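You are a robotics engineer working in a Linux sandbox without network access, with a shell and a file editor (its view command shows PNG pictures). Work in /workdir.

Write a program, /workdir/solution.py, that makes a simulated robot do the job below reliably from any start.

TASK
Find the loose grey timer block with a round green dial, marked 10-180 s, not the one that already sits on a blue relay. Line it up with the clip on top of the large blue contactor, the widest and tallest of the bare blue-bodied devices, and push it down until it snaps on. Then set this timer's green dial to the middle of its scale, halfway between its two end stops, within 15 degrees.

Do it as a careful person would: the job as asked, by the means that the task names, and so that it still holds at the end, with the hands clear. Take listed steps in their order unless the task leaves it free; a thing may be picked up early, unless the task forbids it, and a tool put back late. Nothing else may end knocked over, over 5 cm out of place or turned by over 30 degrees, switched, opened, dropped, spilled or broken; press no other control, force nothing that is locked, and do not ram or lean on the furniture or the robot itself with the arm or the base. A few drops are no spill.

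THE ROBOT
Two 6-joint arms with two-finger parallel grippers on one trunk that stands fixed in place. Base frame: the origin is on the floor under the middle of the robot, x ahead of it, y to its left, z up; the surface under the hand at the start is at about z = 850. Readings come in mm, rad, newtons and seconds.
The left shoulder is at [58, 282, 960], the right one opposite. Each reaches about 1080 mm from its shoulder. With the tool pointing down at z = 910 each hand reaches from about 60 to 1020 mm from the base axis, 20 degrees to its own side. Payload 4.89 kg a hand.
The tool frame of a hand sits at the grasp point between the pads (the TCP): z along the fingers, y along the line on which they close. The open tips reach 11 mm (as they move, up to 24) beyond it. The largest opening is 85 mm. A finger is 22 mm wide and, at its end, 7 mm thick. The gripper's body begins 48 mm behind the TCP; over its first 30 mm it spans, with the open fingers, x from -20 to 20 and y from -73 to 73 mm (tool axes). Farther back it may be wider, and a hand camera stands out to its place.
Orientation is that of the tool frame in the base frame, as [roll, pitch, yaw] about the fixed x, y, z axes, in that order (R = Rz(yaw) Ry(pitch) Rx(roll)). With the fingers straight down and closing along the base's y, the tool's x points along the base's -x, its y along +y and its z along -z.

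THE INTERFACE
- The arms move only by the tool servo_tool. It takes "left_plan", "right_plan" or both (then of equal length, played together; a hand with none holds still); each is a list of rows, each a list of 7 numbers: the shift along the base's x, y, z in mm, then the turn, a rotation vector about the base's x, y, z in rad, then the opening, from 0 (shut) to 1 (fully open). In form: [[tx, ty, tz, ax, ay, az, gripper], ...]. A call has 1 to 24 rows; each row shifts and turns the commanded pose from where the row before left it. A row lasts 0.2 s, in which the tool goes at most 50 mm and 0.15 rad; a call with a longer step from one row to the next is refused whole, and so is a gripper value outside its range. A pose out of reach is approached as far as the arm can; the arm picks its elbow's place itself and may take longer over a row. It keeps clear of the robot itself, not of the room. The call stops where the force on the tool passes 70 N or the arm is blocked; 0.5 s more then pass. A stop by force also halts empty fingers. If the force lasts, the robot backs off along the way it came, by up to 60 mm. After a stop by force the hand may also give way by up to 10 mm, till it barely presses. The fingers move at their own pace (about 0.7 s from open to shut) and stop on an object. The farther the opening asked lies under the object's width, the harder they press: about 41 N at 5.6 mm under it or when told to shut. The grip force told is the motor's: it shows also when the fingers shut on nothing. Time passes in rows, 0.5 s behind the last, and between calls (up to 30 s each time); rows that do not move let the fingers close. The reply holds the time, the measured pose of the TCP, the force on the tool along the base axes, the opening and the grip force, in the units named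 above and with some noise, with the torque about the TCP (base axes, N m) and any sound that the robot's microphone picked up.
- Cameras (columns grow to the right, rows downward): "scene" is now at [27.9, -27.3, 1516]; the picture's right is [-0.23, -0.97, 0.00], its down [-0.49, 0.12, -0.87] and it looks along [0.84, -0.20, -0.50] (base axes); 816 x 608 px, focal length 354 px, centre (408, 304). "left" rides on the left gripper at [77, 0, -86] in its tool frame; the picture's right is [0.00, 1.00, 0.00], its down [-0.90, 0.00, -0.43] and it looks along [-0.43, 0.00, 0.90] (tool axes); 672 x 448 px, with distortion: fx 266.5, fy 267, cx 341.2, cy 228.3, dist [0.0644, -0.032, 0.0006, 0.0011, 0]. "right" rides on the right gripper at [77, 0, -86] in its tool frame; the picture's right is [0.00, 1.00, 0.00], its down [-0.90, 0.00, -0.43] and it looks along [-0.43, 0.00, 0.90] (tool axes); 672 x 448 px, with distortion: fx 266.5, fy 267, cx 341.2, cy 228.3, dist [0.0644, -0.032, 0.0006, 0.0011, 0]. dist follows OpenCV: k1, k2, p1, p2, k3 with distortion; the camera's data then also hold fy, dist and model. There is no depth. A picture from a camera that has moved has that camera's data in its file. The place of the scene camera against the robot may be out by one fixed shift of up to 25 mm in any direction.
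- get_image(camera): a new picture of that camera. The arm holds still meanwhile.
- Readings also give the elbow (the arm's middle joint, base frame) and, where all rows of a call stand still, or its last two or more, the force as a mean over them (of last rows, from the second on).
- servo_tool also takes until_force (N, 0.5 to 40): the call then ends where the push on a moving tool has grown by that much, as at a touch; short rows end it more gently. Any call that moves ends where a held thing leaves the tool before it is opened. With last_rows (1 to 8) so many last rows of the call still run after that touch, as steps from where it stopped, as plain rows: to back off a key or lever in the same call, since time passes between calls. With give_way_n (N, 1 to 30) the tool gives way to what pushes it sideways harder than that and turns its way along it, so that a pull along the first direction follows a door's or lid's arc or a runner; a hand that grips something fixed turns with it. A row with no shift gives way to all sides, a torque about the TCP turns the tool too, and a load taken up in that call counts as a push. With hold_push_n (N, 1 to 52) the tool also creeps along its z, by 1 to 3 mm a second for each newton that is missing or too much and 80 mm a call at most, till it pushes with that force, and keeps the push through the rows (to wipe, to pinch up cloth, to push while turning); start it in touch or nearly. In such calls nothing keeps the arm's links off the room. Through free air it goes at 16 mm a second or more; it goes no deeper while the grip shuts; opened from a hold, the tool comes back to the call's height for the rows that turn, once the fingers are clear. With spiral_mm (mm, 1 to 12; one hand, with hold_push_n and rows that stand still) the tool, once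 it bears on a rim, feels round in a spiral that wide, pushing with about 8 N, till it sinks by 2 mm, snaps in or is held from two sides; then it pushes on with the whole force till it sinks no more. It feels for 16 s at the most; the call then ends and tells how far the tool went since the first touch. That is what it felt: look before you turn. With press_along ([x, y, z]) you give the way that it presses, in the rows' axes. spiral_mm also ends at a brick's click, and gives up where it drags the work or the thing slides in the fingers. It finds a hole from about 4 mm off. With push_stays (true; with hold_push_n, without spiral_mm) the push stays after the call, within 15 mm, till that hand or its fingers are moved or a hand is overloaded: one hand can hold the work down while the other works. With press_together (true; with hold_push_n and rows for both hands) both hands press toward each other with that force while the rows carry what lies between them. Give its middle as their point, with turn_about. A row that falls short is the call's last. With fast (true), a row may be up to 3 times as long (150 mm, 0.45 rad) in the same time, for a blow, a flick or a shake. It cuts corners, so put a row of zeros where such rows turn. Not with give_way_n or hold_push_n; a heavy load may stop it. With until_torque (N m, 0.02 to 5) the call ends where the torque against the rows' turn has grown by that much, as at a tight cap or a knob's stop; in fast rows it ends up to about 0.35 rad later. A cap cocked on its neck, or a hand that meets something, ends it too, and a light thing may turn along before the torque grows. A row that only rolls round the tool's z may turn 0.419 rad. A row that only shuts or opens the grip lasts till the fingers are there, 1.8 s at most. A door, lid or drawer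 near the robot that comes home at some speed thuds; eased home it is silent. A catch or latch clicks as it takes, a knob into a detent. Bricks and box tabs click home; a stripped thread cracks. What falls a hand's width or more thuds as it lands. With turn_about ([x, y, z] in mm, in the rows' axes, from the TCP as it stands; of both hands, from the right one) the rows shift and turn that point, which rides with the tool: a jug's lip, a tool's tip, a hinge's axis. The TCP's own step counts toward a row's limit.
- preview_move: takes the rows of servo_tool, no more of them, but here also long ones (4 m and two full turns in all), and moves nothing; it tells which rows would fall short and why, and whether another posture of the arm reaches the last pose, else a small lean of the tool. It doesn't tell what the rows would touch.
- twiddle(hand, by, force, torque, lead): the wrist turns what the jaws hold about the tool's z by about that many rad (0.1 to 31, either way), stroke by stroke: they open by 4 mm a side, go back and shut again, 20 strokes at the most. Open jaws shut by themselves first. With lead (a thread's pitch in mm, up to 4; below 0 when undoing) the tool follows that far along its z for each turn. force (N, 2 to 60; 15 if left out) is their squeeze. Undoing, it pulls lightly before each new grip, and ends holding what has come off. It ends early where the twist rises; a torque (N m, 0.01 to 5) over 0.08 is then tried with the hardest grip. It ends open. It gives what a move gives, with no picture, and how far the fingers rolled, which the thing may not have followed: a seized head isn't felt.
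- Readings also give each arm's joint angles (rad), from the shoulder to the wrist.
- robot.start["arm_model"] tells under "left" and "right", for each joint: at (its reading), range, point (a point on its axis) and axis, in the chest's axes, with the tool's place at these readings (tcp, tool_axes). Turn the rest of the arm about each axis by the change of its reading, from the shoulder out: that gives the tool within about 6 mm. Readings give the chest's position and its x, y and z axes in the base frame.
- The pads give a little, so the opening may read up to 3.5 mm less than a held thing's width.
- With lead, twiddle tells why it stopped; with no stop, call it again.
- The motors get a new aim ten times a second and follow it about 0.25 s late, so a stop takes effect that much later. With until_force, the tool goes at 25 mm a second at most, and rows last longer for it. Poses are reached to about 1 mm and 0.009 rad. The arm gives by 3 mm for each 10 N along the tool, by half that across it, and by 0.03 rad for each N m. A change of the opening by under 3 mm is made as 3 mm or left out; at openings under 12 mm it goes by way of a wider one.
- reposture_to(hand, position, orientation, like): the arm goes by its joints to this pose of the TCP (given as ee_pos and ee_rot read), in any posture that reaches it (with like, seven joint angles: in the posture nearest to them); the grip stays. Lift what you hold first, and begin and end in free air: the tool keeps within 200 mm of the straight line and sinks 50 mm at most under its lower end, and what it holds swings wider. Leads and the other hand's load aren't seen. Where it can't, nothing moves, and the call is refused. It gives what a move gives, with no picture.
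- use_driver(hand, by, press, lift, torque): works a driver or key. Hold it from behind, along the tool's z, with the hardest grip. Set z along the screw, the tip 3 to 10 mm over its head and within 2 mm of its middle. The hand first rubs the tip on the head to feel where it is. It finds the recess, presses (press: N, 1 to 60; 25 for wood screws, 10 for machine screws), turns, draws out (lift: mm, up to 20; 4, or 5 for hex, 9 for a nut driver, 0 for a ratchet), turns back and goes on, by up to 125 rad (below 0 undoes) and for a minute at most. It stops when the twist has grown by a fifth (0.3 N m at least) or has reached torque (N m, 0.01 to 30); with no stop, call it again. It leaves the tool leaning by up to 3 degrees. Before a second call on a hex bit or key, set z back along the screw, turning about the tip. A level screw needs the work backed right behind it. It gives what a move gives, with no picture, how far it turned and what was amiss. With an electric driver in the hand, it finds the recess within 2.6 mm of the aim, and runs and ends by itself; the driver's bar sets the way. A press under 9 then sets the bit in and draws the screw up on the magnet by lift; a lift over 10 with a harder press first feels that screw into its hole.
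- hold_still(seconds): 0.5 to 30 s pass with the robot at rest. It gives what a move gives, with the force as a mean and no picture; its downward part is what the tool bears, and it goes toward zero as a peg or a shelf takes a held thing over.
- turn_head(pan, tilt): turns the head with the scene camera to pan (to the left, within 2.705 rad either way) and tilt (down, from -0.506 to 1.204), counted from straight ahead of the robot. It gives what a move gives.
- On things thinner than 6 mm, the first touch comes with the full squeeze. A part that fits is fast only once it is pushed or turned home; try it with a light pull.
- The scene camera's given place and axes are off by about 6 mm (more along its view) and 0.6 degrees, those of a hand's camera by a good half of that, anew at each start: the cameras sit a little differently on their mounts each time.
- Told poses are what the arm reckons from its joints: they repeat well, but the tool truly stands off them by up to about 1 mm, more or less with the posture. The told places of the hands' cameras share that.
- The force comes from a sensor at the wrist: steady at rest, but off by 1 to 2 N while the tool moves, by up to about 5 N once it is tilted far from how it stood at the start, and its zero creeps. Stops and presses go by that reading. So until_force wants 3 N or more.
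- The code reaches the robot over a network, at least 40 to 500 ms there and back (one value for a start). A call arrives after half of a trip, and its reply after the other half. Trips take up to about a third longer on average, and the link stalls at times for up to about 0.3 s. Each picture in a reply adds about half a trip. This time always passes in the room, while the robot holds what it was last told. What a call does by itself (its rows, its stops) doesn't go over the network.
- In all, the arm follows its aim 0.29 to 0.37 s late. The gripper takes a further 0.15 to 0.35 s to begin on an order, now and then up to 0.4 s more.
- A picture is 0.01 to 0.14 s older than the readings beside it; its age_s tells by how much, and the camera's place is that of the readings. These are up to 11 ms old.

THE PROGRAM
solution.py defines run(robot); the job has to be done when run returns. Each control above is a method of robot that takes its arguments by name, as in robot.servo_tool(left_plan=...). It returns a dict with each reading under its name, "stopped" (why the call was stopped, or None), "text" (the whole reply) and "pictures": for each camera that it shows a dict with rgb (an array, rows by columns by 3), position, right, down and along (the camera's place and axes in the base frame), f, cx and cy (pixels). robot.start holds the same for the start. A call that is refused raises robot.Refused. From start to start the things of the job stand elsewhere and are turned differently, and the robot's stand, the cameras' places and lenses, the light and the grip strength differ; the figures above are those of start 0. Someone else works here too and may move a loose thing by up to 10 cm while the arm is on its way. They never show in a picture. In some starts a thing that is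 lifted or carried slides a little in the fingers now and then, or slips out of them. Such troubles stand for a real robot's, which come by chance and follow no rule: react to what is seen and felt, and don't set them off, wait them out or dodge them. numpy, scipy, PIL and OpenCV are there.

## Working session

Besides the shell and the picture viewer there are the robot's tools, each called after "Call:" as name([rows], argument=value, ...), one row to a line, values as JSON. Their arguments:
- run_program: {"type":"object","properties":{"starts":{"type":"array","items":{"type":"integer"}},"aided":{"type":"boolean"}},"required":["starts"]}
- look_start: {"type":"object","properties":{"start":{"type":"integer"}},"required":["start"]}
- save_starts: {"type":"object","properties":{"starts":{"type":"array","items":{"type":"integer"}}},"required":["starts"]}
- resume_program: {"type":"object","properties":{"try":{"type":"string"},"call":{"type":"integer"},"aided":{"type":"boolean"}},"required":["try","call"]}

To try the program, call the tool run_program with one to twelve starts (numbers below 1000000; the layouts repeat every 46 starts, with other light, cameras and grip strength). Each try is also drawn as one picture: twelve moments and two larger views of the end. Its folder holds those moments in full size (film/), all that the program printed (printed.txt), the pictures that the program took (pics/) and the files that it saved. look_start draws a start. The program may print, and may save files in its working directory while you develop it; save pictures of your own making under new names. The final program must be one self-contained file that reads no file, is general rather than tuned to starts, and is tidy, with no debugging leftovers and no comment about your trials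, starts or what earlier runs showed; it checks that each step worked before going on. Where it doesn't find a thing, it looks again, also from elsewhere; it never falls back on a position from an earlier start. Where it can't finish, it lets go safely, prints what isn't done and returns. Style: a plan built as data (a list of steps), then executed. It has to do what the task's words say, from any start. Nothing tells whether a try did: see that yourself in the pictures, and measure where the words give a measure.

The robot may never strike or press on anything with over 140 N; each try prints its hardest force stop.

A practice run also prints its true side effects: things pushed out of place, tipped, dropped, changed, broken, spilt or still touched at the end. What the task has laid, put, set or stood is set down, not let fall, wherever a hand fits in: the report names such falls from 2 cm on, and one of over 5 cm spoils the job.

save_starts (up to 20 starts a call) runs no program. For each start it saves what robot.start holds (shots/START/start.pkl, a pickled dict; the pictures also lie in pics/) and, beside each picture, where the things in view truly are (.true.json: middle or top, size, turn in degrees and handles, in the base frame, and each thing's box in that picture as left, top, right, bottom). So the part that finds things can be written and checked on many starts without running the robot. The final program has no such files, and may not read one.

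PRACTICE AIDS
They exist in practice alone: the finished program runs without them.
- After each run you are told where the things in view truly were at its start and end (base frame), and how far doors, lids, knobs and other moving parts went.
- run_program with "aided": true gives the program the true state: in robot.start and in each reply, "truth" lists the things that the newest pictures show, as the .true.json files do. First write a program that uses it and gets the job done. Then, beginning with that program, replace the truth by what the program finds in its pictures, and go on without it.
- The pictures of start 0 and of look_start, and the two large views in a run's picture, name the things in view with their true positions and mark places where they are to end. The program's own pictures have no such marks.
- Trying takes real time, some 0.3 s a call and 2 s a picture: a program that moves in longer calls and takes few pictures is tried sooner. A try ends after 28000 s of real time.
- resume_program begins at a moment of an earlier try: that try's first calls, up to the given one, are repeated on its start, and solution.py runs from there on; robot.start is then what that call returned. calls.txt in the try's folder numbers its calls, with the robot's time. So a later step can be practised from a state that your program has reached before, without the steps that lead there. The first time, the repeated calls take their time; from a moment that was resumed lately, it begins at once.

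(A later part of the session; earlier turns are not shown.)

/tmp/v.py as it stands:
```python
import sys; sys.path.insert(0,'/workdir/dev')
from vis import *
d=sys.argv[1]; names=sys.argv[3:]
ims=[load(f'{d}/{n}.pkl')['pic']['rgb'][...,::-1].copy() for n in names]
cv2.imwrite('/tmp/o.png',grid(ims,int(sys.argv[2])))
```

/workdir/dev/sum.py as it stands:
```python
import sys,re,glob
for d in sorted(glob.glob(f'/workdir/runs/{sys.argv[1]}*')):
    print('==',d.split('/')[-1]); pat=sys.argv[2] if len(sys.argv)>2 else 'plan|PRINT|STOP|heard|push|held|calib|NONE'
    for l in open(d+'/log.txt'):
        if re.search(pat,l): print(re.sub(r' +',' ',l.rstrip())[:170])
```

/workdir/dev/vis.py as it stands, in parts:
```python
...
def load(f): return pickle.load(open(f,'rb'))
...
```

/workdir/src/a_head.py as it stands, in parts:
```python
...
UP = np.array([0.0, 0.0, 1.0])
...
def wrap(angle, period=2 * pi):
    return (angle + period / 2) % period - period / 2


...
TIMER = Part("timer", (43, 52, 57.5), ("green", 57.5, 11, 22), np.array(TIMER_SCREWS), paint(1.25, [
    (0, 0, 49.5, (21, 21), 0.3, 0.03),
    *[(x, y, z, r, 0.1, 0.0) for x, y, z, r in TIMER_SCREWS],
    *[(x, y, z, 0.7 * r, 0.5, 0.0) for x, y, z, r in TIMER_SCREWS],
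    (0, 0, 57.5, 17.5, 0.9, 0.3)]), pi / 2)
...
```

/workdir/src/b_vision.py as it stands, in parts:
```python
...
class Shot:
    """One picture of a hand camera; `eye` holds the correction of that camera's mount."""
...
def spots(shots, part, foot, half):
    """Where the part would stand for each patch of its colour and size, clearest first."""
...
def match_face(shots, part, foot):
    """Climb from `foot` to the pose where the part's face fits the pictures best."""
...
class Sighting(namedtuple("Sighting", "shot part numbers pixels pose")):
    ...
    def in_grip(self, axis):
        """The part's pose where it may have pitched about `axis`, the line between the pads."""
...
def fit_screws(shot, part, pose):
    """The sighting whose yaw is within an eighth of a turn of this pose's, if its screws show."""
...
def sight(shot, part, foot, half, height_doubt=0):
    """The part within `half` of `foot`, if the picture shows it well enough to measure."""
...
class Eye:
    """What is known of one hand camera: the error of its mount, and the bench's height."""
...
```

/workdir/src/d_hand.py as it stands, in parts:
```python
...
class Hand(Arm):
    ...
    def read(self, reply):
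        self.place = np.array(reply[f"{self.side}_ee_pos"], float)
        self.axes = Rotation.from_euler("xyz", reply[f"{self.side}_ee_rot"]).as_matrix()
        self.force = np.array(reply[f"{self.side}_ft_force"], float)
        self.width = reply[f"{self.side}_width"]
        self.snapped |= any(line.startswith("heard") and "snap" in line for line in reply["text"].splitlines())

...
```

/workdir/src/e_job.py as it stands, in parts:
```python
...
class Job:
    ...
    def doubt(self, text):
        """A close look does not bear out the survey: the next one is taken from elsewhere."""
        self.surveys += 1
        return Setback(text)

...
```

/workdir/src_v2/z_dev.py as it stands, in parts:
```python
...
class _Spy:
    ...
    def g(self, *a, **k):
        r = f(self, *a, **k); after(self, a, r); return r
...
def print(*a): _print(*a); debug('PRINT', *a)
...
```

Call:
run_program(starts=[3,6,7,16,19,25,40,43], aided=true)

```text
start 3: the program ran to its end; ended at 156 s after 99 calls; force stops 0; side effects: none; picture: runs/020_start3/film.png
truly, at the start (base frame, mm): large contactor middle [881.0, 56.0, 896.0], turned -17.0 degrees; 10-180 s delay dial middle [780.0, -70.0, 903.0], turned to -90.0 degrees (shut -135.0, open 135.0); level timer mode dial middle [699.0, 188.0, 915.0], turned to -0.0 degrees (shut -135.0, open 135.0); level timer range dial middle [712.0, 189.0, 915.0], turned to -0.0 degrees (shut -135.0, open 135.0); level timer time dial middle [725.0, 189.0, 917.0], turned to -0.0 degrees (shut -135.0, open 135.0); phase monitor middle [723.0, 163.0, 890.0], turned -90.0 degrees; level timer middle [715.0, 186.0, 882.0], turned -88.0 degrees; time relay middle [723.0, 142.0, 890.0], turned -90.0 degrees;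 float switch middle [710.0, 243.0, 871.0], turned -112.0 degrees; float switch lead middle [744.0, 215.0, 899.0]; time relay middle [724.0, 119.0, 890.0], turned -90.0 degrees; float middle [705.0, 246.0, 865.0], slid to 5.0 (shut 0.0, open 8.0); current dial middle [769.0, 100.0, 926.0], turned to 0.0 degrees (shut -135.0, open 135.0); push-button contact block middle [698.0, 71.0, 863.0], turned -87.0 degrees; starter stop button middle [769.0, 86.0, 922.0], slid to 4.0 (shut 0.0, open 4.0); label flap middle [763.0, 307.0, 912.0], turned to -0.0 degrees (shut 0.0, open 100.0)
truly, at the end (base frame, mm): large contactor middle [879.0, 56.0, 896.0], turned -33.0 degrees; 10-180 s delay dial middle [880.0, 58.0, 993.0], turned to -0.1 degrees (shut -135.0, open 135.0); pneumatic timer middle [880.0, 58.0, 965.0], turned 147.0 degrees; timer release catch middle [891.0, 75.0, 959.0], turned to -0.0 degrees (shut 0.0, open 16.0); contact carrier middle [880.0, 58.0, 938.0], slid to -0.0 (shut 0.0, open 4.0); starter start button middle [770.0, 70.0, 926.0], slid to 0.0 (shut 0.0, open 4.0); contact carrier middle [864.0, 169.0, 924.0], slid to -0.0 (shut 0.0, open 4.0); starter stop button middle [769.0, 86.0, 922.0], slid to 4.0 (shut 0.0, open 4.0); current dial middle [769.0, 100.0, 926.0], turned to 0.0 degrees (shut -135.0, open 135.0); contactor test plunger middle [970.0, 188.0, 938.0], slid to -0.0 (shut 0.0, open 4.0); control relay middle [862.0, 168.0, 889.0], turned -89.0 degrees; motor starter middle [769.0, 84.0, 887.0], turned -89.0 degrees; latching relay middle [963.0, 84.0, 861.0], turned -87.0 degrees; contact carrier middle [860.0, 221.0, 924.0], slid to -0.0 (shut 0.0, open 4.0); power relay middle [975.0, 32.0, 863.0], turned -92.0 degrees; four-pole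 contactor middle [971.0, 182.0, 896.0], turned -90.0 degrees
truly, parts that move: 10-180 s delay dial turns from -135 (shut) to 135 (open) degrees: -90 at the start, -90 to -0.1 on the way, -0.1 at the end; level timer mode dial turns from -135 (shut) to 135 (open) degrees: -0 at the start, -0 to -0 on the way, -0 at the end; level timer range dial turns from -135 (shut) to 135 (open) degrees: -0 at the start, -0 to -0 on the way, -0 at the end; level timer time dial turns from -135 (shut) to 135 (open) degrees: -0 at the start, -0 to -0 on the way, -0 at the end; float slides from 0 (shut) to 8 (open) mm: 5 at the start, 5 to 5 on the way, 5 at the end; current dial turns from -135 (shut) to 135 (open) degrees: 0 at the start, 0 to 0 on the way, 0 at the end; starter stop button slides from 0 (shut) to 4 (open) mm: 4 at the start, 4 to 4 on the way, 4 at the end; label flap turns from 0 (shut) to 100 (open) degrees: -0 at the start, -0 to -0 on the way, -0 at the end
The timer is on the contactor and its dial is at mid-scale.

start 6: the program ran to its end; ended at 515 s after 311 calls; force stops 0; side effects: none; picture: runs/020_start6/film.png
truly, at the start (base frame, mm): large contactor middle [886.0, 84.0, 896.0], turned 6.0 degrees; 10-180 s delay dial middle [780.0, -20.0, 903.0], turned to -90.0 degrees (shut -135.0, open 135.0); level timer mode dial middle [699.0, 239.0, 915.0], turned to -0.0 degrees (shut -135.0, open 135.0); level timer range dial middle [712.0, 239.0, 915.0], turned to -0.0 degrees (shut -135.0, open 135.0); level timer time dial middle [725.0, 240.0, 917.0], turned to -0.0 degrees (shut -135.0, open 135.0); contact block plunger middle [698.0, 383.0, 887.0], slid to -0.0 (shut 0.0, open 3.0); label flap middle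 [763.0, 357.0, 912.0], turned to -0.0 degrees (shut 0.0, open 100.0); float switch lead middle [744.0, 265.0, 899.0]; float switch middle [710.0, 293.0, 871.0], turned -112.0 degrees; level timer middle [715.0, 236.0, 882.0], turned -88.0 degrees; float middle [705.0, 296.0, 865.0], slid to 5.0 (shut 0.0, open 8.0); phase monitor middle [723.0, 213.0, 890.0], turned -90.0 degrees; auxiliary contact block middle [698.0, 396.0, 869.0], turned -91.0 degrees; contact block plunger middle [699.0, 436.0, 887.0], slid to -0.0 (shut 0.0, open 3.0); time relay middle [723.0, 192.0, 890.0], turned -90.0 degrees; contact block catch middle [678.0, 397.0, 858.0], turned to -0.0 degrees (shut 0.0, open 16.0)
truly, at the end (base frame, mm): large contactor middle [886.0, 84.0, 896.0], turned 6.0 degrees; 10-180 s delay dial middle [798.0, -168.0, 916.0], turned to -90.1 degrees (shut -135.0, open 135.0); pneumatic timer middle [795.0, -173.0, 888.0], turned 138.0 degrees; terminal screwdriver middle [766.0, -164.0, 865.0], turned -2.0 degrees; green box middle [760.0, -303.0, 888.0], turned -90.0 degrees; starter start button middle [770.0, 120.0, 926.0], slid to 0.0 (shut 0.0, open 4.0); contact carrier middle [886.0, 85.0, 938.0], slid to -0.0 (shut 0.0, open 4.0); starter stop button middle [769.0, 136.0, 922.0], slid to 4.0 (shut 0.0, open 4.0); contactor tester probe lid middle [991.0, -342.0, 999.0], turned to -0.0 degrees (shut 0.0, open 130.0); push-button contact block middle [698.0, 121.0, 863.0], turned -87.0 degrees; current dial middle [769.0, 150.0, 926.0], turned to 0.0 degrees (shut -135.0, open 135.0); motor starter middle [769.0, 134.0, 887.0], turned -89.0 degrees; auxiliary contact block middle [698.0, 396.0, 869.0], turned -91.0 degrees; time relay time dial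 middle [728.0, 174.0, 931.0], turned to 0.0 degrees (shut -135.0, open 135.0); time relay range dial middle [737.0, 174.0, 931.0], turned to 0.0 degrees (shut -135.0, open 135.0); auxiliary contact block middle [699.0, 449.0, 869.0], turned -90.0 degrees
truly, parts that move: 10-180 s delay dial turns from -135 (shut) to 135 (open) degrees: -90 at the start, -90.1 to -90 on the way, -90.1 at the end; level timer mode dial turns from -135 (shut) to 135 (open) degrees: -0 at the start, -0 to -0 on the way, -0 at the end; level timer range dial turns from -135 (shut) to 135 (open) degrees: -0 at the start, -0 to -0 on the way, -0 at the end; level timer time dial turns from -135 (shut) to 135 (open) degrees: -0 at the start, -0 to -0 on the way, -0 at the end; contact block plunger slides from 0 (shut) to 3 (open) mm: -0 at the start, -0 to -0 on the way, -0 at the end; label flap turns from 0 (shut) to 100 (open) degrees: -0 at the start, -0 to -0 on the way, -0 at the end; float slides from 0 (shut) to 8 (open) mm: 5 at the start, 5 to 5 on the way, 5 at the end; contact block catch turns from 0 (shut) to 16 (open) degrees: -0 at the start, -0 to -0 on the way, -0 at the end
Could not snap it onto the contactor: the held timer does not show.
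Could not pick up the timer: stopped in row 12 (left hand): the held thing left the tool; the commanded pose is now the measured one.
Could not stand the timer up if it has fallen: stopped in row 10 (right hand): the held thing left the tool; the commanded pose is now the measured one.
Could not snap it onto the contactor: the held timer does not show.
Could not get clear: stopped in row 8 (left hand): the held thing left the tool; the commanded pose is now the measured one.
Could not stand the timer up if it has fallen: the timer does not show from close by.
Could not stand the timer up if it has fallen: the timer does not show from close by.
Could not stand the timer up if it has fallen: the timer does not show from close by.
Could not stand the timer up if it has fallen: the timer does not show from close by.
Could not measure both from close by: the timer's top does not show.
Not done: find the timer and the contactor; stand the timer up if it has fallen; measure both from close by; bring them within one arm's reach; pick up the timer; snap it onto the contactor; set the dial to mid-scale; take the hands away.

start 7: the program ran to its end; ended at 143 s after 86 calls; force stops 0; side effects: none; picture: runs/020_start7/film.png
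truly, at the start (base frame, mm): large contactor middle [971.0, 26.0, 896.0], turned 95.0 degrees; 10-180 s delay dial middle [880.0, -70.0, 903.0], turned to -90.0 degrees (shut -135.0, open 135.0); level timer mode dial middle [799.0, 188.0, 915.0], turned to -0.0 degrees (shut -135.0, open 135.0); level timer range dial middle [812.0, 189.0, 915.0], turned to -0.0 degrees (shut -135.0, open 135.0); level timer time dial middle [825.0, 189.0, 917.0], turned to -0.0 degrees (shut -135.0, open 135.0); auxiliary contact block middle [798.0, 346.0, 869.0], turned -91.0 degrees; contact block catch middle [778.0, 347.0, 858.0], turned to -0.0 degrees (shut 0.0, open 16.0); float switch middle [810.0, 243.0, 871.0], turned -112.0 degrees; float middle [805.0, 246.0, 865.0], slid to 5.0 (shut 0.0, open 8.0); label flap middle [863.0, 307.0, 912.0], turned to -0.0 degrees (shut 0.0, open 100.0); auxiliary contact block middle [799.0, 399.0, 869.0], turned -90.0 degrees; contact block catch middle [780.0, 399.0, 858.0], turned to -0.0 degrees (shut 0.0, open 16.0); float switch lead middle [844.0, 215.0, 899.0]; level timer middle [815.0, 186.0, 882.0], turned -88.0 degrees; phase monitor middle [823.0, 163.0, 890.0], turned -90.0 degrees; time relay middle [823.0, 142.0, 890.0], turned -90.0 degrees
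truly, at the end (base frame, mm): large contactor middle [972.0, 26.0, 896.0], turned 94.0 degrees; 10-180 s delay dial middle [970.0, 26.0, 993.0], turned to -4.1 degrees (shut -135.0, open 135.0); pneumatic timer middle [970.0, 26.0, 965.0], turned -86.0 degrees; timer release catch middle [949.0, 24.0, 959.0], turned to -0.0 degrees (shut 0.0, open 16.0); starter start button middle [870.0, 70.0, 926.0], slid to 0.0 (shut 0.0, open 4.0); starter stop button middle [869.0, 86.0, 922.0], slid to 4.0 (shut 0.0, open 4.0); contact carrier middle [964.0, 168.0, 924.0], slid to -0.0 (shut 0.0, open 4.0); motor starter middle [869.0, 84.0, 887.0], turned -89.0 degrees; power relay middle [1075.0, 32.0, 863.0], turned -92.0 degrees; control relay middle [962.0, 168.0, 889.0], turned -89.0 degrees; latching relay middle [1063.0, 84.0, 861.0], turned -87.0 degrees; contactor test plunger middle [1070.0, 188.0, 938.0], slid to -0.0 (shut 0.0, open 4.0); time relay middle [824.0, 119.0, 890.0], turned -90.0 degrees; contact carrier middle [960.0, 221.0, 924.0], slid to -0.0 (shut 0.0, open 4.0); time relay middle [823.0, 142.0, 890.0], turned -90.0 degrees; four-pole contactor middle [1071.0, 182.0, 896.0], turned -90.0 degrees
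truly, parts that move: 10-180 s delay dial turns from -135 (shut) to 135 (open) degrees: -90 at the start, -90 to -4.1 on the way, -4.1 at the end; level timer mode dial turns from -135 (shut) to 135 (open) degrees: -0 at the start, -0 to -0 on the way, -0 at the end; level timer range dial turns from -135 (shut) to 135 (open) degrees: -0 at the start, -0 to -0 on the way, -0 at the end; level timer time dial turns from -135 (shut) to 135 (open) degrees: -0 at the start, -0 to -0 on the way, -0 at the end; contact block catch turns from 0 (shut) to 16 (open) degrees: -0 at the start, -0 to -0 on the way, -0 at the end; float slides from 0 (shut) to 8 (open) mm: 5 at the start, 5 to 5 on the way, 5 at the end; label flap turns from 0 (shut) to 100 (open) degrees: -0 at the start, -0 to -0 on the way, -0 at the end; contact block catch turns from 0 (shut) to 16 (open) degrees: -0 at the start, -0 to -0 on the way, -0 at the end
The timer is on the contactor and its dial is at mid-scale.

start 16: the program ran to its end; ended at 203 s after 133 calls; force stops 0; side effects: none; picture: runs/020_start16/film.png
truly, at the start (base frame, mm): large contactor middle [966.0, -117.0, 896.0], turned 3.0 degrees; 10-180 s delay dial middle [880.0, -70.0, 903.0], turned to -90.0 degrees (shut -135.0, open 135.0); level timer mode dial middle [799.0, 188.0, 915.0], turned to -0.0 degrees (shut -135.0, open 135.0); level timer range dial middle [812.0, 189.0, 915.0], turned to -0.0 degrees (shut -135.0, open 135.0); level timer time dial middle [825.0, 189.0, 917.0], turned to -0.0 degrees (shut -135.0, open 135.0); level timer middle [815.0, 186.0, 882.0], turned -88.0 degrees; float switch middle [810.0, 243.0, 871.0], turned -112.0 degrees; float middle [805.0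, 246.0, 865.0], slid to 5.0 (shut 0.0, open 8.0); phase monitor middle [823.0, 163.0, 890.0], turned -90.0 degrees; time relay middle [823.0, 142.0, 890.0], turned -90.0 degrees; contact block catch middle [778.0, 347.0, 858.0], turned to -0.0 degrees (shut 0.0, open 16.0); time relay middle [824.0, 119.0, 890.0], turned -90.0 degrees; float switch lead middle [844.0, 215.0, 899.0]; auxiliary contact block middle [798.0, 346.0, 869.0], turned -91.0 degrees; push-button contact block middle [798.0, 71.0, 863.0], turned -87.0 degrees; label flap middle [863.0, 307.0, 912.0], turned to -0.0 degrees (shut 0.0, open 100.0)
truly, at the end (base frame, mm): large contactor middle [966.0, -117.0, 896.0], turned 2.0 degrees; 10-180 s delay dial middle [966.0, -115.0, 993.0], turned to -0.9 degrees (shut -135.0, open 135.0); pneumatic timer middle [966.0, -115.0, 965.0], turned 2.0 degrees; timer release catch middle [966.0, -136.0, 959.0], turned to -0.0 degrees (shut 0.0, open 16.0); contact carrier middle [966.0, -115.0, 938.0], slid to -0.0 (shut 0.0, open 4.0); terminal screwdriver middle [865.0, -215.0, 865.0], turned -2.0 degrees; power relay middle [1075.0, 32.0, 863.0], turned -92.0 degrees; motor starter middle [869.0, 84.0, 887.0], turned -89.0 degrees; latching relay middle [1063.0, 84.0, 861.0], turned -87.0 degrees; dimmer module middle [1133.0, 39.0, 862.0], turned -94.0 degrees; green box middle [860.0, -350.0, 888.0], turned -90.0 degrees; contactor tester probe lid middle [1091.0, -392.0, 999.0], turned to -0.0 degrees (shut 0.0, open 130.0); contact carrier middle [964.0, 168.0, 924.0], slid to -0.0 (shut 0.0, open 4.0); push-button contact block middle [798.0, 71.0, 863.0], turned -87.0 degrees; time relay middle [824.0, 119.0, 890.0], turned -90.0 degrees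; control relay middle [962.0, 168.0, 889.0], turned -89.0 degrees
truly, parts that move: 10-180 s delay dial turns from -135 (shut) to 135 (open) degrees: -90 at the start, -90 to -0.9 on the way, -0.9 at the end; level timer mode dial turns from -135 (shut) to 135 (open) degrees: -0 at the start, -0 to -0 on the way, -0 at the end; level timer range dial turns from -135 (shut) to 135 (open) degrees: -0 at the start, -0 to -0 on the way, -0 at the end; level timer time dial turns from -135 (shut) to 135 (open) degrees: -0 at the start, -0 to -0 on the way, -0 at the end; float slides from 0 (shut) to 8 (open) mm: 5 at the start, 5 to 5 on the way, 5 at the end; contact block catch turns from 0 (shut) to 16 (open) degrees: -0 at the start, -0 to -0 on the way, -0 at the end; label flap turns from 0 (shut) to 100 (open) degrees: -0 at the start, -0 to -0 on the way, -0 at the end; contact block catch turns from 0 (shut) to 16 (open) degrees: -0 at the start, -0 to -0 on the way, -0 at the end
The timer is on the contactor and its dial is at mid-scale.

start 19: the program ran to its end; ended at 180 s after 110 calls; force stops 0; side effects: none; picture: runs/020_start19/film.png
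truly, at the start (base frame, mm): large contactor middle [1037.0, -72.0, 896.0], turned -97.0 degrees; 10-180 s delay dial middle [880.0, -20.0, 903.0], turned to -90.0 degrees (shut -135.0, open 135.0); green box middle [860.0, -300.0, 888.0], turned -90.0 degrees; terminal screwdriver middle [865.0, -165.0, 865.0], turned -2.0 degrees; level timer mode dial middle [799.0, 238.0, 915.0], turned to -0.0 degrees (shut -135.0, open 135.0); level timer range dial middle [812.0, 239.0, 915.0], turned to -0.0 degrees (shut -135.0, open 135.0); level timer time dial middle [825.0, 239.0, 917.0], turned to -0.0 degrees (shut -135.0, open 135.0); phase monitor middle [823.0, 213.0, 890.0], turned -90.0 degrees; time relay middle [823.0, 192.0, 890.0], turned -90.0 degrees; level timer middle [815.0, 236.0, 882.0], turned -88.0 degrees; time relay middle [824.0, 169.0, 890.0], turned -90.0 degrees; float switch middle [810.0, 293.0, 871.0], turned -112.0 degrees; float middle [805.0, 296.0, 865.0], slid to 5.0 (shut 0.0, open 8.0); push-button contact block middle [798.0, 121.0, 863.0], turned -87.0 degrees; float switch lead middle [844.0, 265.0, 899.0]; timer release catch middle [859.0, -20.0, 869.0], turned to -0.0 degrees (shut 0.0, open 16.0)
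truly, at the end (base frame, mm): large contactor middle [1040.0, -73.0, 896.0], turned -98.0 degrees; 10-180 s delay dial middle [1042.0, -73.0, 993.0], turned to -1.5 degrees (shut -135.0, open 135.0); pneumatic timer middle [1042.0, -73.0, 965.0], turned -98.0 degrees; timer release catch middle [1021.0, -70.0, 959.0], turned to -0.0 degrees (shut 0.0, open 16.0); power relay middle [1075.0, 82.0, 863.0], turned -92.0 degrees; dimmer module middle [1133.0, 89.0, 862.0], turned -94.0 degrees; terminal screwdriver middle [865.0, -165.0, 865.0], turned -2.0 degrees; contactor tester probe lid middle [1091.0, -342.0, 999.0], turned to -0.0 degrees (shut 0.0, open 130.0); latching relay middle [1063.0, 134.0, 861.0], turned -87.0 degrees; starter start button middle [870.0, 120.0, 926.0], slid to 0.0 (shut 0.0, open 4.0); starter stop button middle [869.0, 136.0, 922.0], slid to 4.0 (shut 0.0, open 4.0); current dial middle [869.0, 150.0, 926.0], turned to 0.0 degrees (shut -135.0, open 135.0); power module middle [1208.0, 91.0, 860.0], turned -80.0 degrees; motor starter middle [869.0, 134.0, 887.0], turned -89.0 degrees; sealed relay middle [1158.0, 139.0, 860.0], turned -75.0 degrees; green box middle [860.0, -300.0, 888.0], turned -90.0 degrees
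truly, parts that move: 10-180 s delay dial turns from -135 (shut) to 135 (open) degrees: -90 at the start, -90 to -1.5 on the way, -1.5 at the end; level timer mode dial turns from -135 (shut) to 135 (open) degrees: -0 at the start, -0 to -0 on the way, -0 at the end; level timer range dial turns from -135 (shut) to 135 (open) degrees: -0 at the start, -0 to -0 on the way, -0 at the end; level timer time dial turns from -135 (shut) to 135 (open) degrees: -0 at the start, -0 to -0 on the way, -0 at the end; float slides from 0 (shut) to 8 (open) mm: 5 at the start, 5 to 5 on the way, 5 at the end; timer release catch turns from 0 (shut) to 16 (open) degrees: -0 at the start, -0 to -0 on the way, -0 at the end; starter start button slides from 0 (shut) to 4 (open) mm: 0 at the start, 0 to 0 on the way, 0 at the end; starter stop button slides from 0 (shut) to 4 (open) mm: 4 at the start, 4 to 4 on the way, 4 at the end
The timer is on the contactor and its dial is at mid-scale.

start 25: the program ran to its end; ended at 283 s after 139 calls; force stops 0; side effects: none; picture: runs/020_start25/film.png
truly, at the start (base frame, mm): large contactor middle [1019.0, -159.0, 896.0], turned 0.0 degrees; 10-180 s delay dial middle [880.0, -120.0, 903.0], turned to -90.0 degrees (shut -135.0, open 135.0); level timer mode dial middle [799.0, 138.0, 915.0], turned to -0.0 degrees (shut -135.0, open 135.0); level timer range dial middle [812.0, 139.0, 915.0], turned to -0.0 degrees (shut -135.0, open 135.0); level timer time dial middle [825.0, 139.0, 917.0], turned to -0.0 degrees (shut -135.0, open 135.0); level timer middle [815.0, 136.0, 882.0], turned -88.0 degrees; phase monitor middle [823.0, 113.0, 890.0], turned -90.0 degrees; float switch middle [810.0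, 193.0, 871.0], turned -112.0 degrees; time relay middle [823.0, 92.0, 890.0], turned -90.0 degrees; float middle [805.0, 196.0, 865.0], slid to 5.0 (shut 0.0, open 8.0); float switch lead middle [844.0, 165.0, 899.0]; time relay middle [824.0, 69.0, 890.0], turned -90.0 degrees; contact block catch middle [778.0, 297.0, 858.0], turned to -0.0 degrees (shut 0.0, open 16.0); auxiliary contact block middle [798.0, 296.0, 869.0], turned -91.0 degrees; green box middle [860.0, -400.0, 888.0], turned -90.0 degrees; label flap middle [863.0, 257.0, 912.0], turned to -0.0 degrees (shut 0.0, open 100.0)
truly, at the end (base frame, mm): large contactor middle [1021.0, -160.0, 896.0], turned -4.0 degrees; 10-180 s delay dial middle [1022.0, -158.0, 993.0], turned to -1.8 degrees (shut -135.0, open 135.0); pneumatic timer middle [1021.0, -158.0, 965.0], turned -4.0 degrees; timer release catch middle [1020.0, -179.0, 959.0], turned to -0.0 degrees (shut 0.0, open 16.0); contact carrier middle [1021.0, -158.0, 938.0], slid to -0.0 (shut 0.0, open 4.0); power relay middle [1075.0, -18.0, 863.0], turned -92.0 degrees; starter start button middle [870.0, 20.0, 926.0], slid to 0.0 (shut 0.0, open 4.0); dimmer module middle [1133.0, -11.0, 862.0], turned -94.0 degrees; terminal screwdriver middle [865.0, -265.0, 865.0], turned -2.0 degrees; latching relay middle [1063.0, 34.0, 861.0], turned -87.0 degrees; starter stop button middle [869.0, 36.0, 922.0], slid to 4.0 (shut 0.0, open 4.0); current dial middle [869.0, 50.0, 926.0], turned to 0.0 degrees (shut -135.0, open 135.0); motor starter middle [869.0, 34.0, 887.0], turned -89.0 degrees; contactor tester probe lid middle [1091.0, -442.0, 999.0], turned to -0.0 degrees (shut 0.0, open 130.0); sealed relay middle [1158.0, 39.0, 860.0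], turned -75.0 degrees; contact carrier middle [964.0, 118.0, 924.0], slid to -0.0 (shut 0.0, open 4.0)
truly, parts that move: 10-180 s delay dial turns from -135 (shut) to 135 (open) degrees: -90 at the start, -90 to -1.8 on the way, -1.8 at the end; level timer mode dial turns from -135 (shut) to 135 (open) degrees: -0 at the start, -0 to -0 on the way, -0 at the end; level timer range dial turns from -135 (shut) to 135 (open) degrees: -0 at the start, -0 to -0 on the way, -0 at the end; level timer time dial turns from -135 (shut) to 135 (open) degrees: -0 at the start, -0 to -0 on the way, -0 at the end; float slides from 0 (shut) to 8 (open) mm: 5 at the start, 5 to 5 on the way, 5 at the end; contact block catch turns from 0 (shut) to 16 (open) degrees: -0 at the start, -0 to -0 on the way, -0 at the end; label flap turns from 0 (shut) to 100 (open) degrees: -0 at the start, -0 to -0 on the way, -0 at the end; timer release catch turns from 0 (shut) to 16 (open) degrees: -0 at the start, -0 to -0 on the way, -0 at the end
The timer is on the contactor and its dial is at mid-scale.

start 40: the program ran to its end; ended at 204 s after 148 calls; force stops 0; side effects: none; picture: runs/020_start40/film.png
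truly, at the start (base frame, mm): large contactor middle [1034.0, -44.0, 896.0], turned -53.0 degrees; 10-180 s delay dial middle [780.0, -20.0, 903.0], turned to -90.0 degrees (shut -135.0, open 135.0); level timer mode dial middle [699.0, 238.0, 915.0], turned to -0.0 degrees (shut -135.0, open 135.0); level timer range dial middle [712.0, 239.0, 915.0], turned to -0.0 degrees (shut -135.0, open 135.0); level timer time dial middle [725.0, 239.0, 917.0], turned to -0.0 degrees (shut -135.0, open 135.0); phase monitor middle [723.0, 213.0, 890.0], turned -90.0 degrees; time relay middle [723.0, 192.0, 890.0], turned -90.0 degrees; level timer middle [715.0, 236.0, 882.0], turned -88.0 degrees; float switch lead middle [744.0, 265.0, 899.0]; time relay middle [724.0, 169.0, 890.0], turned -90.0 degrees; float switch middle [710.0, 293.0, 871.0], turned -112.0 degrees; current dial middle [769.0, 150.0, 926.0], turned to 0.0 degrees (shut -135.0, open 135.0); float middle [705.0, 296.0, 865.0], slid to 5.0 (shut 0.0, open 8.0); starter stop button middle [769.0, 136.0, 922.0], slid to 4.0 (shut 0.0, open 4.0); starter start button middle [770.0, 120.0, 926.0], slid to 0.0 (shut 0.0, open 4.0); contact block plunger middle [698.0, 383.0, 887.0], slid to -0.0 (shut 0.0, open 3.0)
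truly, at the end (base frame, mm): large contactor middle [1068.0, -84.0, 896.0], turned -53.0 degrees; 10-180 s delay dial middle [780.0, -20.0, 903.0], turned to -90.0 degrees (shut -135.0, open 135.0); contact carrier middle [1069.0, -83.0, 938.0], slid to -0.0 (shut 0.0, open 4.0); power relay middle [975.0, 82.0, 863.0], turned -92.0 degrees; dimmer module middle [1033.0, 89.0, 862.0], turned -94.0 degrees; contactor tester probe lid middle [991.0, -342.0, 999.0], turned to -0.0 degrees (shut 0.0, open 130.0); pneumatic timer middle [780.0, -20.0, 875.0], turned -90.0 degrees; latching relay middle [963.0, 134.0, 861.0], turned -87.0 degrees; power module middle [1108.0, 91.0, 860.0], turned -80.0 degrees; timer release catch middle [759.0, -20.0, 869.0], turned to -0.0 degrees (shut 0.0, open 16.0); sealed relay middle [1058.0, 139.0, 860.0], turned -75.0 degrees; terminal screwdriver middle [765.0, -165.0, 865.0], turned -2.0 degrees; starter start button middle [770.0, 120.0, 926.0], slid to 0.0 (shut 0.0, open 4.0); flat-pin relay socket middle [1116.0, 147.0, 864.0], turned -85.0 degrees; solid-state relay middle [1006.0, 180.0, 861.0], turned -89.0 degrees; starter stop button middle [769.0, 136.0, 922.0], slid to 4.0 (shut 0.0, open 4.0)
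truly, parts that move: 10-180 s delay dial turns from -135 (shut) to 135 (open) degrees: -90 at the start, -90 to -90 on the way, -90 at the end; level timer mode dial turns from -135 (shut) to 135 (open) degrees: -0 at the start, -0 to -0 on the way, -0 at the end; level timer range dial turns from -135 (shut) to 135 (open) degrees: -0 at the start, -0 to -0 on the way, -0 at the end; level timer time dial turns from -135 (shut) to 135 (open) degrees: -0 at the start, -0 to -0 on the way, -0 at the end; current dial turns from -135 (shut) to 135 (open) degrees: 0 at the start, 0 to 0 on the way, 0 at the end; float slides from 0 (shut) to 8 (open) mm: 5 at the start, 5 to 5 on the way, 5 at the end; starter stop button slides from 0 (shut) to 4 (open) mm: 4 at the start, 4 to 4 on the way, 4 at the end; starter start button slides from 0 (shut) to 4 (open) mm: 0 at the start, 0 to 0 on the way, 0 at the end
Could not bring them within one arm's reach: the contactor is out of reach.
Could not bring them within one arm's reach: the contactor is out of reach.
Could not bring them within one arm's reach: the contactor is out of reach.
Could not bring them within one arm's reach: the contactor is out of reach.
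Could not bring them within one arm's reach: the contactor is out of reach.
Could not bring them within one arm's reach: the contactor is out of reach.
Could not bring them within one arm's reach: the contactor is out of reach.
Could not bring them within one arm's reach: the contactor is out of reach.
Could not bring them within one arm's reach: the contactor is out of reach.
Not done: find the timer and the contactor; stand the timer up if it has fallen; measure both from close by; bring them within one arm's reach; pick up the timer; snap it onto the contactor; set the dial to mid-scale; take the hands away.

start 43: the program ran to its end; ended at 155 s after 102 calls; force stops 0; side effects: none; picture: runs/020_start43/film.png
truly, at the start (base frame, mm): large contactor middle [1032.0, -32.0, 896.0], turned -101.0 degrees; 10-180 s delay dial middle [830.0, -20.0, 903.0], turned to -90.0 degrees (shut -135.0, open 135.0); level timer mode dial middle [749.0, 238.0, 915.0], turned to -0.0 degrees (shut -135.0, open 135.0); level timer range dial middle [762.0, 239.0, 915.0], turned to -0.0 degrees (shut -135.0, open 135.0); level timer time dial middle [775.0, 239.0, 917.0], turned to -0.0 degrees (shut -135.0, open 135.0); phase monitor middle [773.0, 213.0, 890.0], turned -90.0 degrees; time relay middle [773.0, 192.0, 890.0], turned -90.0 degrees; level timer middle [765.0, 236.0, 882.0], turned -88.0 degrees; time relay middle [774.0, 169.0, 890.0], turned -90.0 degrees; float switch middle [760.0, 293.0, 871.0], turned -112.0 degrees; float switch lead middle [794.0, 265.0, 899.0]; float middle [755.0, 296.0, 865.0], slid to 5.0 (shut 0.0, open 8.0); push-button contact block middle [748.0, 121.0, 863.0], turned -87.0 degrees; current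 dial middle [819.0, 150.0, 926.0], turned to 0.0 degrees (shut -135.0, open 135.0); starter stop button middle [819.0, 136.0, 922.0], slid to 4.0 (shut 0.0, open 4.0); starter start button middle [820.0, 120.0, 926.0], slid to 0.0 (shut 0.0, open 4.0)
truly, at the end (base frame, mm): large contactor middle [1040.0, -113.0, 896.0], turned -101.0 degrees; 10-180 s delay dial middle [1041.0, -113.0, 993.0], turned to 0.4 degrees (shut -135.0, open 135.0); pneumatic timer middle [1041.0, -113.0, 965.0], turned -101.0 degrees; timer release catch middle [1021.0, -109.0, 959.0], turned to -0.0 degrees (shut 0.0, open 16.0); contactor tester probe lid middle [1041.0, -342.0, 999.0], turned to -0.0 degrees (shut 0.0, open 130.0); power relay middle [1025.0, 82.0, 863.0], turned -92.0 degrees; dimmer module middle [1083.0, 89.0, 862.0], turned -94.0 degrees; terminal screwdriver middle [815.0, -165.0, 865.0], turned -2.0 degrees; power module middle [1158.0, 91.0, 860.0], turned -80.0 degrees; latching relay middle [1013.0, 134.0, 861.0], turned -87.0 degrees; sealed relay middle [1108.0, 139.0, 860.0], turned -75.0 degrees; green box middle [810.0, -300.0, 888.0], turned -90.0 degrees; starter start button middle [820.0, 120.0, 926.0], slid to 0.0 (shut 0.0, open 4.0); flat-pin relay socket middle [1166.0, 147.0, 864.0], turned -85.0 degrees; solid-state relay middle [1056.0, 180.0, 861.0], turned -89.0 degrees; starter stop button middle [819.0, 136.0, 922.0], slid to 4.0 (shut 0.0, open 4.0)
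truly, parts that move: 10-180 s delay dial turns from -135 (shut) to 135 (open) degrees: -90 at the start, -90 to 0.4 on the way, 0.4 at the end; level timer mode dial turns from -135 (shut) to 135 (open) degrees: -0 at the start, -0 to -0 on the way, -0 at the end; level timer range dial turns from -135 (shut) to 135 (open) degrees: -0 at the start, -0 to -0 on the way, -0 at the end; level timer time dial turns from -135 (shut) to 135 (open) degrees: -0 at the start, -0 to -0 on the way, -0 at the end; float slides from 0 (shut) to 8 (open) mm: 5 at the start, 5 to 5 on the way, 5 at the end; current dial turns from -135 (shut) to 135 (open) degrees: 0 at the start, 0 to 0 on the way, 0 at the end; starter stop button slides from 0 (shut) to 4 (open) mm: 4 at the start, 4 to 4 on the way, 4 at the end; starter start button slides from 0 (shut) to 4 (open) mm: 0 at the start, 0 to 0 on the way, 0 at the end
The timer is on the contactor and its dial is at mid-scale.
```

```bash
cd /workdir && cut -c1-175 runs/020_start6/log.txt | sed -E 's/ +/ /g; s/ dial -90.*//; s/large \[886, 84, 896\] y6 t0//' | grep -v "done" | sed -n '6,75p'; python3 dev/sum.py 020_start3 'truth|grip|turned|dial|plan|push' | sed -n '4,30p' | cut -c1-130
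```

```text
[43s c33] see contactor [885.7 85.3 849.9] y6.3 off 0.2
[43s c33] plan timer right tilt 15 360>275
[49s c37] see timer [779.4 -19.8 849.9] y-90.1 off 0.3
[57s c40] took 42.70 [-8.4 -0.6 36.3]
[66s c46] truth pneum [781, -19, 875] y-175 t0 
[66s c46] see timer [780.6 -18.3 849.9] y-175.0 off 0.6
[66s c46] plan seat left tilt 15 275>276
[84s c56] truth 
[89s c60] truth pneum [781, -19, 875] y-175 t0 
[100s c68] calib left 0.09 [ 4.4 3. -3.6] [0. 0.1 0.6] 850.30
[100s c68] plan seat left tilt 15 275>276
[106s c72] see timer [780.6 -19.1 850.3] y-174.9 off 0.2
[114s c75] took 42.70 [-7.6 1.6 37. ]
[119s c78] truth pneum [882, 148, 992] y-174 t0 
[119s c78] PRINT Could not snap it onto the contactor: the held timer does not show.
[145s c92] truth pneum [782, -19, 875] y-175 t0 
[151s c97] see timer [781.7 -18.8 849.9] y-174.8 off 1.1
[155s c101] see timer [781.7 -18.9 849.9] y-174.8 off 0.2
[160s c105] see contactor [885.8 85.2 849.9] y6.4 off 0.5
[160s c105] plan seat left tilt 15 275>276
[172s c110] see timer [782.1 -19.3 850.3] y-174.6 off 0.7
[179s c113] took 42.70 [-7.1 -1.8 38.3]
[182s c114] STOP stopped in row 12 (left hand): the held thing left the tool; the commanded pose is now the [ 780.6 -15.9 1006.2]
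[182s c114] heard: thud
[182s c114] PRINT Could not pick up the timer: stopped in row 12 (left hand): the held thing left the tool; the commanded pose is now the measured one.
[194s c121] truth pneum [783, -42, 873] y-175 t72 
[210s c130] see timer NONE
[215s c134] see timer NONE
[215s c134] fallen True [780.9 -28. 849.9] 274.90 ('right', array([184.9, -5. ]), array([777.6, -16.9, 877.4]), array([240., -5.]))
[229s c139] fallen grip 64.40
[231s c140] STOP stopped in row 10 (right hand): the held thing left the tool; the commanded pose is now th [783.7 -39.4 974.3]
[231s c140] PRINT Could not stand the timer up if it has fallen: stopped in row 10 (right hand): the held thing left the tool; the commanded pose is now the measured one.
[241s c145] truth pneum [835, -11, 873] y-42 t72 
[250s c150] see timer NONE
[256s c154] see timer NONE
[256s c154] fallen True [825.1 -20. 849.9] 48.02 ('right', array([48., 5.]), array([777.6, -16.9, 877.4]), array([330., 5.]))
[280s c162] fallen grip 43.00
[306s c173] truth pneum [768, -11, 873] y-119 t72 
[306s c173] see timer NONE
[311s c177] see timer NONE
[311s c177] fallen True [755.7 -3.8 849.9] 330.52 ('right', array([330.5, -25. ]), array([777.6, -16.9, 892. ]), array([360., 50.]))
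[322s c182] fallen grip 42.70
[341s c192] truth pneum [782, -17, 875] y-90 t0 
[341s c192] see timer [781.2 -16.8 849.9] y-90.0 off 66.5
[345s c196] see timer [781.2 -17.2 849.9] y-90.0 off 0.4
[349s c200] see contactor [885.6 85.2 849.9] y6.4 off 0.6
[349s c200] plan timer right tilt 15 360>275
[354s c204] see timer [781.1 -16.9 849.9] y-90.0 off 0.4
[362s c207] took 42.70 [-7.2 0.4 37.6]
[370s c213] truth pneum [781, -18, 875] y-175 t0 
[370s c213] see timer [780.9 -17.4 849.9] y-175.1 off 1.0
[370s c213] plan seat left tilt 15 275>276
[382s c218] see timer [780.7 -18.4 850.3] y-174.9 off 1.3
[390s c221] took 42.70 [-7.9 0.1 37.3]
[395s c224] truth pneum [879, 144, 975] y-174 t17 
[395s c224] PRINT Could not snap it onto the contactor: the held timer does not show.
[400s c227] STOP stopped in row 8 (left hand): the held thing left the tool; the commanded pose is now the [ 783.8 -10.1 1006.4]
[400s c227] heard: thud
[400s c227] PRINT Could not get clear: stopped in row 8 (left hand): the held thing left the tool; the commanded pose is now the measured one.
[408s c231] truth pneum [795, -173, 888] y138 t12 
[410s c233] truth 
[415s c236] truth pneum [795, -173, 888] y138 t12 
[415s c236] see timer NONE
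[422s c240] see timer NONE
[422s c240] PRINT Could not stand the timer up if it has fallen: the timer does not show from close by.
[433s c250] see timer NONE
[439s c254] see timer NONE
[439s c254] PRINT Could not stand the timer up if it has fallen: the timer does not show from close by.
[445s c259] truth 
[453s c263] truth pneum [795, -173, 888] y138 t12 
[24s c17] truth pneum [780, -70, 875] y-90 t0 large [881, 56, 896] y-17 t0 dial -90 catch -0
[45s c33] plan timer right tilt 15 360>255
[69s c46] truth pneum [780, -70, 875] y165 t0 large [881, 56, 896] y-17 t0 dial -90 catch -0
[69s c46] plan seat right tilt 35 75>73
[97s c59] truth pneum [860, -10, 992] y163 t0 large [881, 56, 896] y-17 t0 dial -90 catch -0
[109s c65] push [-0.5 -0.1 1. ] [1.1 0.4 0.8] True
[112s c69] truth pneum [881, 58, 965] y163 t0 large [881, 56, 896] y-17 t0 dial -90 catch -0
[112s c69] dial -90.00 0.58 -197.20
[122s c77] grip 33.50 [ 0.1 1. -0.6] [45. 92. 30.]
[127s c79] turned [-0.4 -0.6 -1.3] [ 1. -3.3 18.4]
[133s c83] truth pneum [880, 58, 965] y148 t0 large [879, 57, 896] y-32 t0 dial -43.9 catch -0
[133s c83] dial -44.00 0.62 -212.25
[145s c91] grip 33.50 [0.5 0.1 0.7] [35. 74. 30.]
[149s c93] turned [-0. -0.1 0.4] [ 1.8 1.5 20.3]
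[153s c97] truth pneum [880, 58, 965] y147 t0 large [879, 56, 896] y-33 t0 dial -0.1 catch -0
[153s c97] dial 0.00 0.64 -212.61
[153s c97] done set the dial to mid-scale
[156s c99] PRINT The timer is on the contactor and its dial is at mid-scale.
```

```bash
cd /workdir && python3 /tmp/v.py runs/020_start6 2 p078 p224; for d in runs/019* runs/020*; do echo -n "${d#runs/}: "; grep -E "\] (grip|turned|dial) " $d/log.txt | sed -E 's/^\[[^]]*\] //' | python3 -c "
import sys,re
o='';prev=None
for l in sys.stdin:
    v=[float(x) for x in re.findall(r'-?\d+\.?\d*',l)]
    if l.startswith('grip'): o+=f' [t{v[4]:.0f} s{v[5]-v[6]:.0f} z{v[3]:.1f}'
    elif l.startswith('turned'): o+=f'>{v[2]:.1f} F{v[5]:.0f}'
    else:
        if prev: o+=f' d{v[0]-prev[0]:.0f} c{v[2]-prev[2]:.1f}]'
        prev=v
print(o)"; done
```

```text
019_start15:  [t62 s16 z0.7>-0.1 F17 d14 c-0.8] [t62 s16 z-0.2>-0.7 F17 d16 c-0.2] [t62 s36 z0.5>-0.3 F22 d36 c0.6] [t55 s24 z0.0>0.0 F20 d22 c-0.4]
019_start20:  [t55 s32 z0.0>-0.6 F21 d32 c0.2] [t55 s50 z-0.2>-0.7 F18 d48 c-0.2] [t35 s10 z-1.0>-1.0 F19 d12 c-0.1]
019_start44:  [t55 s56 z-0.7>-1.3 F22 d56 c-0.3] [t35 s34 z-0.1>-0.1 F22 d34 c-0.3]
020_start16:  [t45 s42 z-0.5>-0.6 F19 d42 c-0.1] [t45 s42 z0.2>-0.3 F20 d42 c-0.1] [t25 s6 z-0.7>-0.8 F19 d4 c-0.1]
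020_start19:  [t62 s36 z0.0>-0.6 F20 d36 c-0.2] [t62 s36 z-0.5>-1.3 F19 d34 c-0.4] [t55 s20 z0.6>-0.0 F20 d18 c-0.2]
020_start25:  [t55 s52 z-0.3>-0.9 F19 d50 c-2.8] [t45 s40 z0.1>-0.3 F19 d38 c-1.0]
020_start3:  [t45 s62 z-0.6>-1.3 F18 d46 c-15.1] [t35 s44 z0.7>0.4 F20 d44 c-0.4]
020_start40: 
020_start43:  [t55 s38 z0.4>0.0 F20 d38 c-0.2] [t55 s36 z0.4>-0.2 F20 d34 c-0.4] [t45 s18 z0.7>0.6 F20 d18 c-0.5]
020_start6: 
020_start7:  [t62 s46 z0.4>-0.2 F19 d46 c-0.5] [t55 s42 z-0.2>-0.8 F18 d40 c-0.2]
```

View /tmp/o.png

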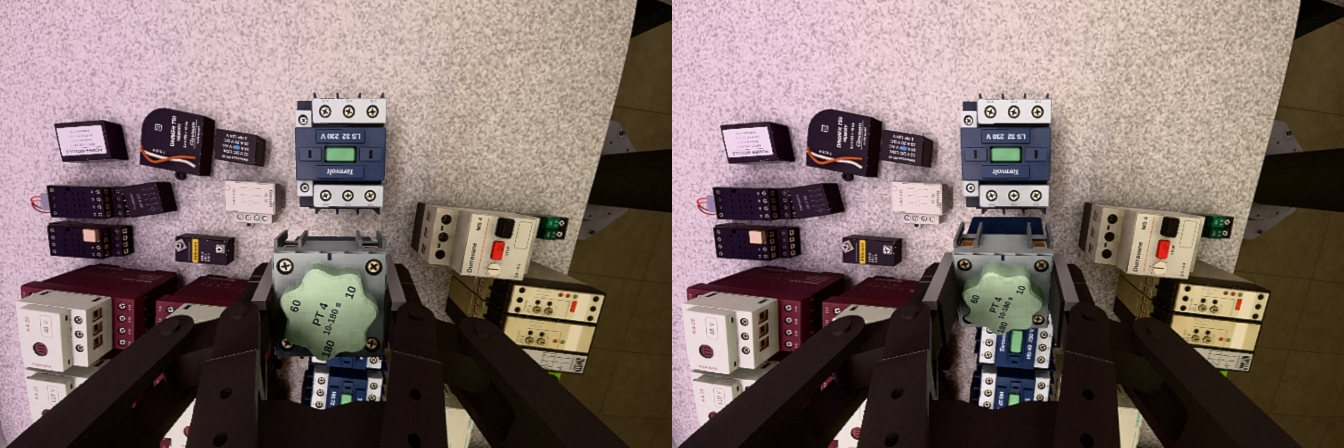

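```bash
cd /workdir/dev && cat > hd.py <<'E'
import glob,sys
from vis import *
exec(''.join(open('/workdir/src/%s.py'%n).read() for n in('a_head','b_vision','c_plan')))
np.set_printoptions(precision=1,suppress=True)
def cases(pat='0[0-9]*'):
  for f in sorted(glob.glob(f'/workdir/runs/{pat}/p*.pkl')):
    x=load(f); T={t['name']:t for t in x.get('truth') or []}; t=T.get('pneumatic timer'); L=x.get('last')
    if not t or not L or t['centre'][2]<972 or 'fix' not in x: continue
    side=min(('left','right'),key=lambda s:np.linalg.norm(np.array(L[s+'_ee_pos'])-x['pic']['position']))
    if not 38<L[side+'_width']<53: continue
    yield f,x,t,np.array(L[side+'_ee_pos']),Rotation.from_euler('xyz',L[side+'_ee_rot']).as_matrix(),L[side+'_width']
if __name__=='__main__':
  for f,x,t,p,R,w in cases():
    eye=Eye(); eye.fix=x['fix']; s=Shot(x['pic'],eye); c=np.array(t['centre'],float); foot=c-24.5*UP
    seen=sight(s,TIMER,foot,30,height_doubt=15)
    h=np.cross(R[:,1],-UP); h/=np.linalg.norm(h); h*=np.sign(h@R[:,0]); d=c-p
    o=f"{f[14:-4]} tilt{math.degrees(math.acos(-R[2,2])):.0f} w{w:.0f} rel {d@h:.0f},{d[2]:.0f} t{t['tilt']}"
    if seen: g=seen.in_grip(R[:,1]); o+=f" n{len(seen.numbers)} doubt{seen.doubt():.2f} err {(g[:3]-foot)@h:.1f} {(g[:3]-foot)[2]:.1f} pitch {math.degrees(g[4]):.1f}"
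    else:
        fits=[match_face([s],TIMER,q) for q in spots([s],TIMER,foot,30)]
        o+=' NONE '+str([(round(float(a),2),b[:3]-foot) for a,b in fits])
        for a,b in fits[:1]:
            for tn in (0,pi/2):
                w_=fit_screws(s,TIMER,b+[0,0,0,tn,0]); o+=f' {w_ and (len(w_.numbers),round(w_.doubt(),2))}'
    print(o)
E
python3 hd.py
```

```text
013_start2/p043 tilt25 w43 rel 5,-14 t0 n4 doubt0.02 err -0.8 0.2 pitch -0.3
014_start0/p062 tilt35 w50 rel 3,-28 t0 n4 doubt0.02 err 0.4 1.0 pitch 0.0
015_start43/p043 tilt35 w43 rel 4,-14 t0 n4 doubt0.01 err 0.8 0.9 pitch 0.2
015_start5/p123 tilt50 w43 rel 9,-14 t0 n4 doubt0.01 err -0.2 0.1 pitch -0.1
019_start15/p066 tilt50 w43 rel 6,-15 t0 n4 doubt0.01 err 0.1 0.7 pitch -0.1
019_start20/p043 tilt35 w43 rel 7,-15 t0 n4 doubt0.01 err -0.6 0.9 pitch 0.1
019_start44/p107 tilt35 w50 rel 1,-31 t0 n4 doubt0.01 err 0.9 1.3 pitch 0.1
020_start16/p079 tilt25 w50 rel 2,-29 t0 n4 doubt0.02 err -0.1 0.8 pitch 0.1
020_start19/p043 tilt55 w43 rel 8,-15 t0 n4 doubt0.02 err 0.3 -0.0 pitch 0.1
020_start25/p096 tilt35 w50 rel 4,-29 t0 n4 doubt0.00 err 0.2 0.6 pitch -0.0
020_start3/p059 tilt35 w43 rel 6,-14 t0 n4 doubt0.02 err -0.0 0.7 pitch 0.3
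020_start43/p043 tilt50 w43 rel 8,-15 t1 n4 doubt0.02 err -0.3 1.9 pitch 0.2
020_start6/p078 tilt15 w43 rel 1,-14 t0 n4 doubt0.04 err 1.3 0.6 pitch -0.1
020_start6/p224 tilt15 w43 rel 5,-31 t17 NONE [(0.48, array([-0.9,  2.5,  1.1]))] (3, np.float64(0.33)) (4, np.float64(0.26))
020_start7/p043 tilt45 w43 rel 7,-16 t0 n4 doubt0.01 err 0.1 0.4 pitch 0.1
```

```bash
cd /workdir && grep -E "pneum \[[0-9-]+, [0-9-]+, (9[7-9][0-9]|10..)\]|held \[" runs/0{06,07,08,09,10,11,12,14}*/log.txt 2>/dev/null | sed -E 's/ +/ /g; s/large.*//; s/runs.//; s/.log.txt//' | cut -c1-130 | head -30; grep -l "left the tool" runs/*/log.txt; sed -n 76,80p runs/020_start6/calls.txt; cd dev; cat > hd2.py <<'E'
from hd import *
rng=np.random.default_rng(0)
for f,x,t,p,R,w in cases('020_start6'):
    eye=Eye(); eye.fix=x['fix']; s=Shot(x['pic'],eye); c=np.array(t['centre'],float); foot=c-24.5*UP
    for k in range(6):
        ft=foot+rng.normal(0,1,3); o=''
        for q in spots([s],TIMER,ft,30):
            a,b=match_face([s],TIMER,q); o+=f' {a:.2f} {b[:3]-foot} y{np.degrees(wrap(b[3],pi/2)):.0f}'
            for tn in (0,pi/2):
                w_=fit_screws(s,TIMER,b+[0,0,0,tn,0]); o+=f' {w_ and (len(w_.numbers),round(float(w_.doubt()),2))}'
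        print(f[-8:-4],o)
E
python3 hd2.py
```

```text
014_start0:[124s c62] truth pneum [909, -52, 991] y-8 t0 
014_start0:[124s c62] held [-27. 0.9 43.9] -0.34 [909.3 -52.8 967.5] y-7.9 tilt 34.9>34.9
runs/014_start15/log.txt
runs/015_start20/log.txt
runs/020_start6/log.txt
76 117.1 s servo_tool
77 119.4 s servo_tool
78 119.5 s get_image
79 121.0 s servo_tool
80 121.9 s servo_tool
p078  0.47 [-0.7 -6.4  2.8] y-31 (3, 0.36) (4, 0.25)
p078  0.47 [-0.8 -6.3  2.5] y-31 (4, 0.26) (3, 0.36)
p078  0.47 [-1.  -6.4  2.6] y-31 (4, 0.26) (3, 0.36)
p078  0.47 [-0.6 -5.8  2.2] y-27 (4, 0.04) (3, 0.36)
p078  0.47 [-1.  -7.9  5.3] y-27 (4, 0.22) (3, 0.3)
p078  0.47 [-1. -8.  4.] y-26 (3, 0.25) None
p224  0.47 [-1.4  0.9  3.2] y43 (4, 0.24) (4, 0.24)
p224  0.47 [-1.1  2.3  0.4] y40 (3, 0.14) (4, 0.27)
p224  0.47 [-0.5  2.5  0.4] y42 (3, 0.14) (4, 0.26)
p224  0.48 [-0.9  2.   1.3] y41 (3, 0.32) (4, 0.26)
p224  0.48 [-0.9  2.2  1. ] y41 (3, 0.32) (4, 0.27)
p224  0.47 [-0.8  0.6  2.6] y40 (4, 0.24) (4, 0.21)
```

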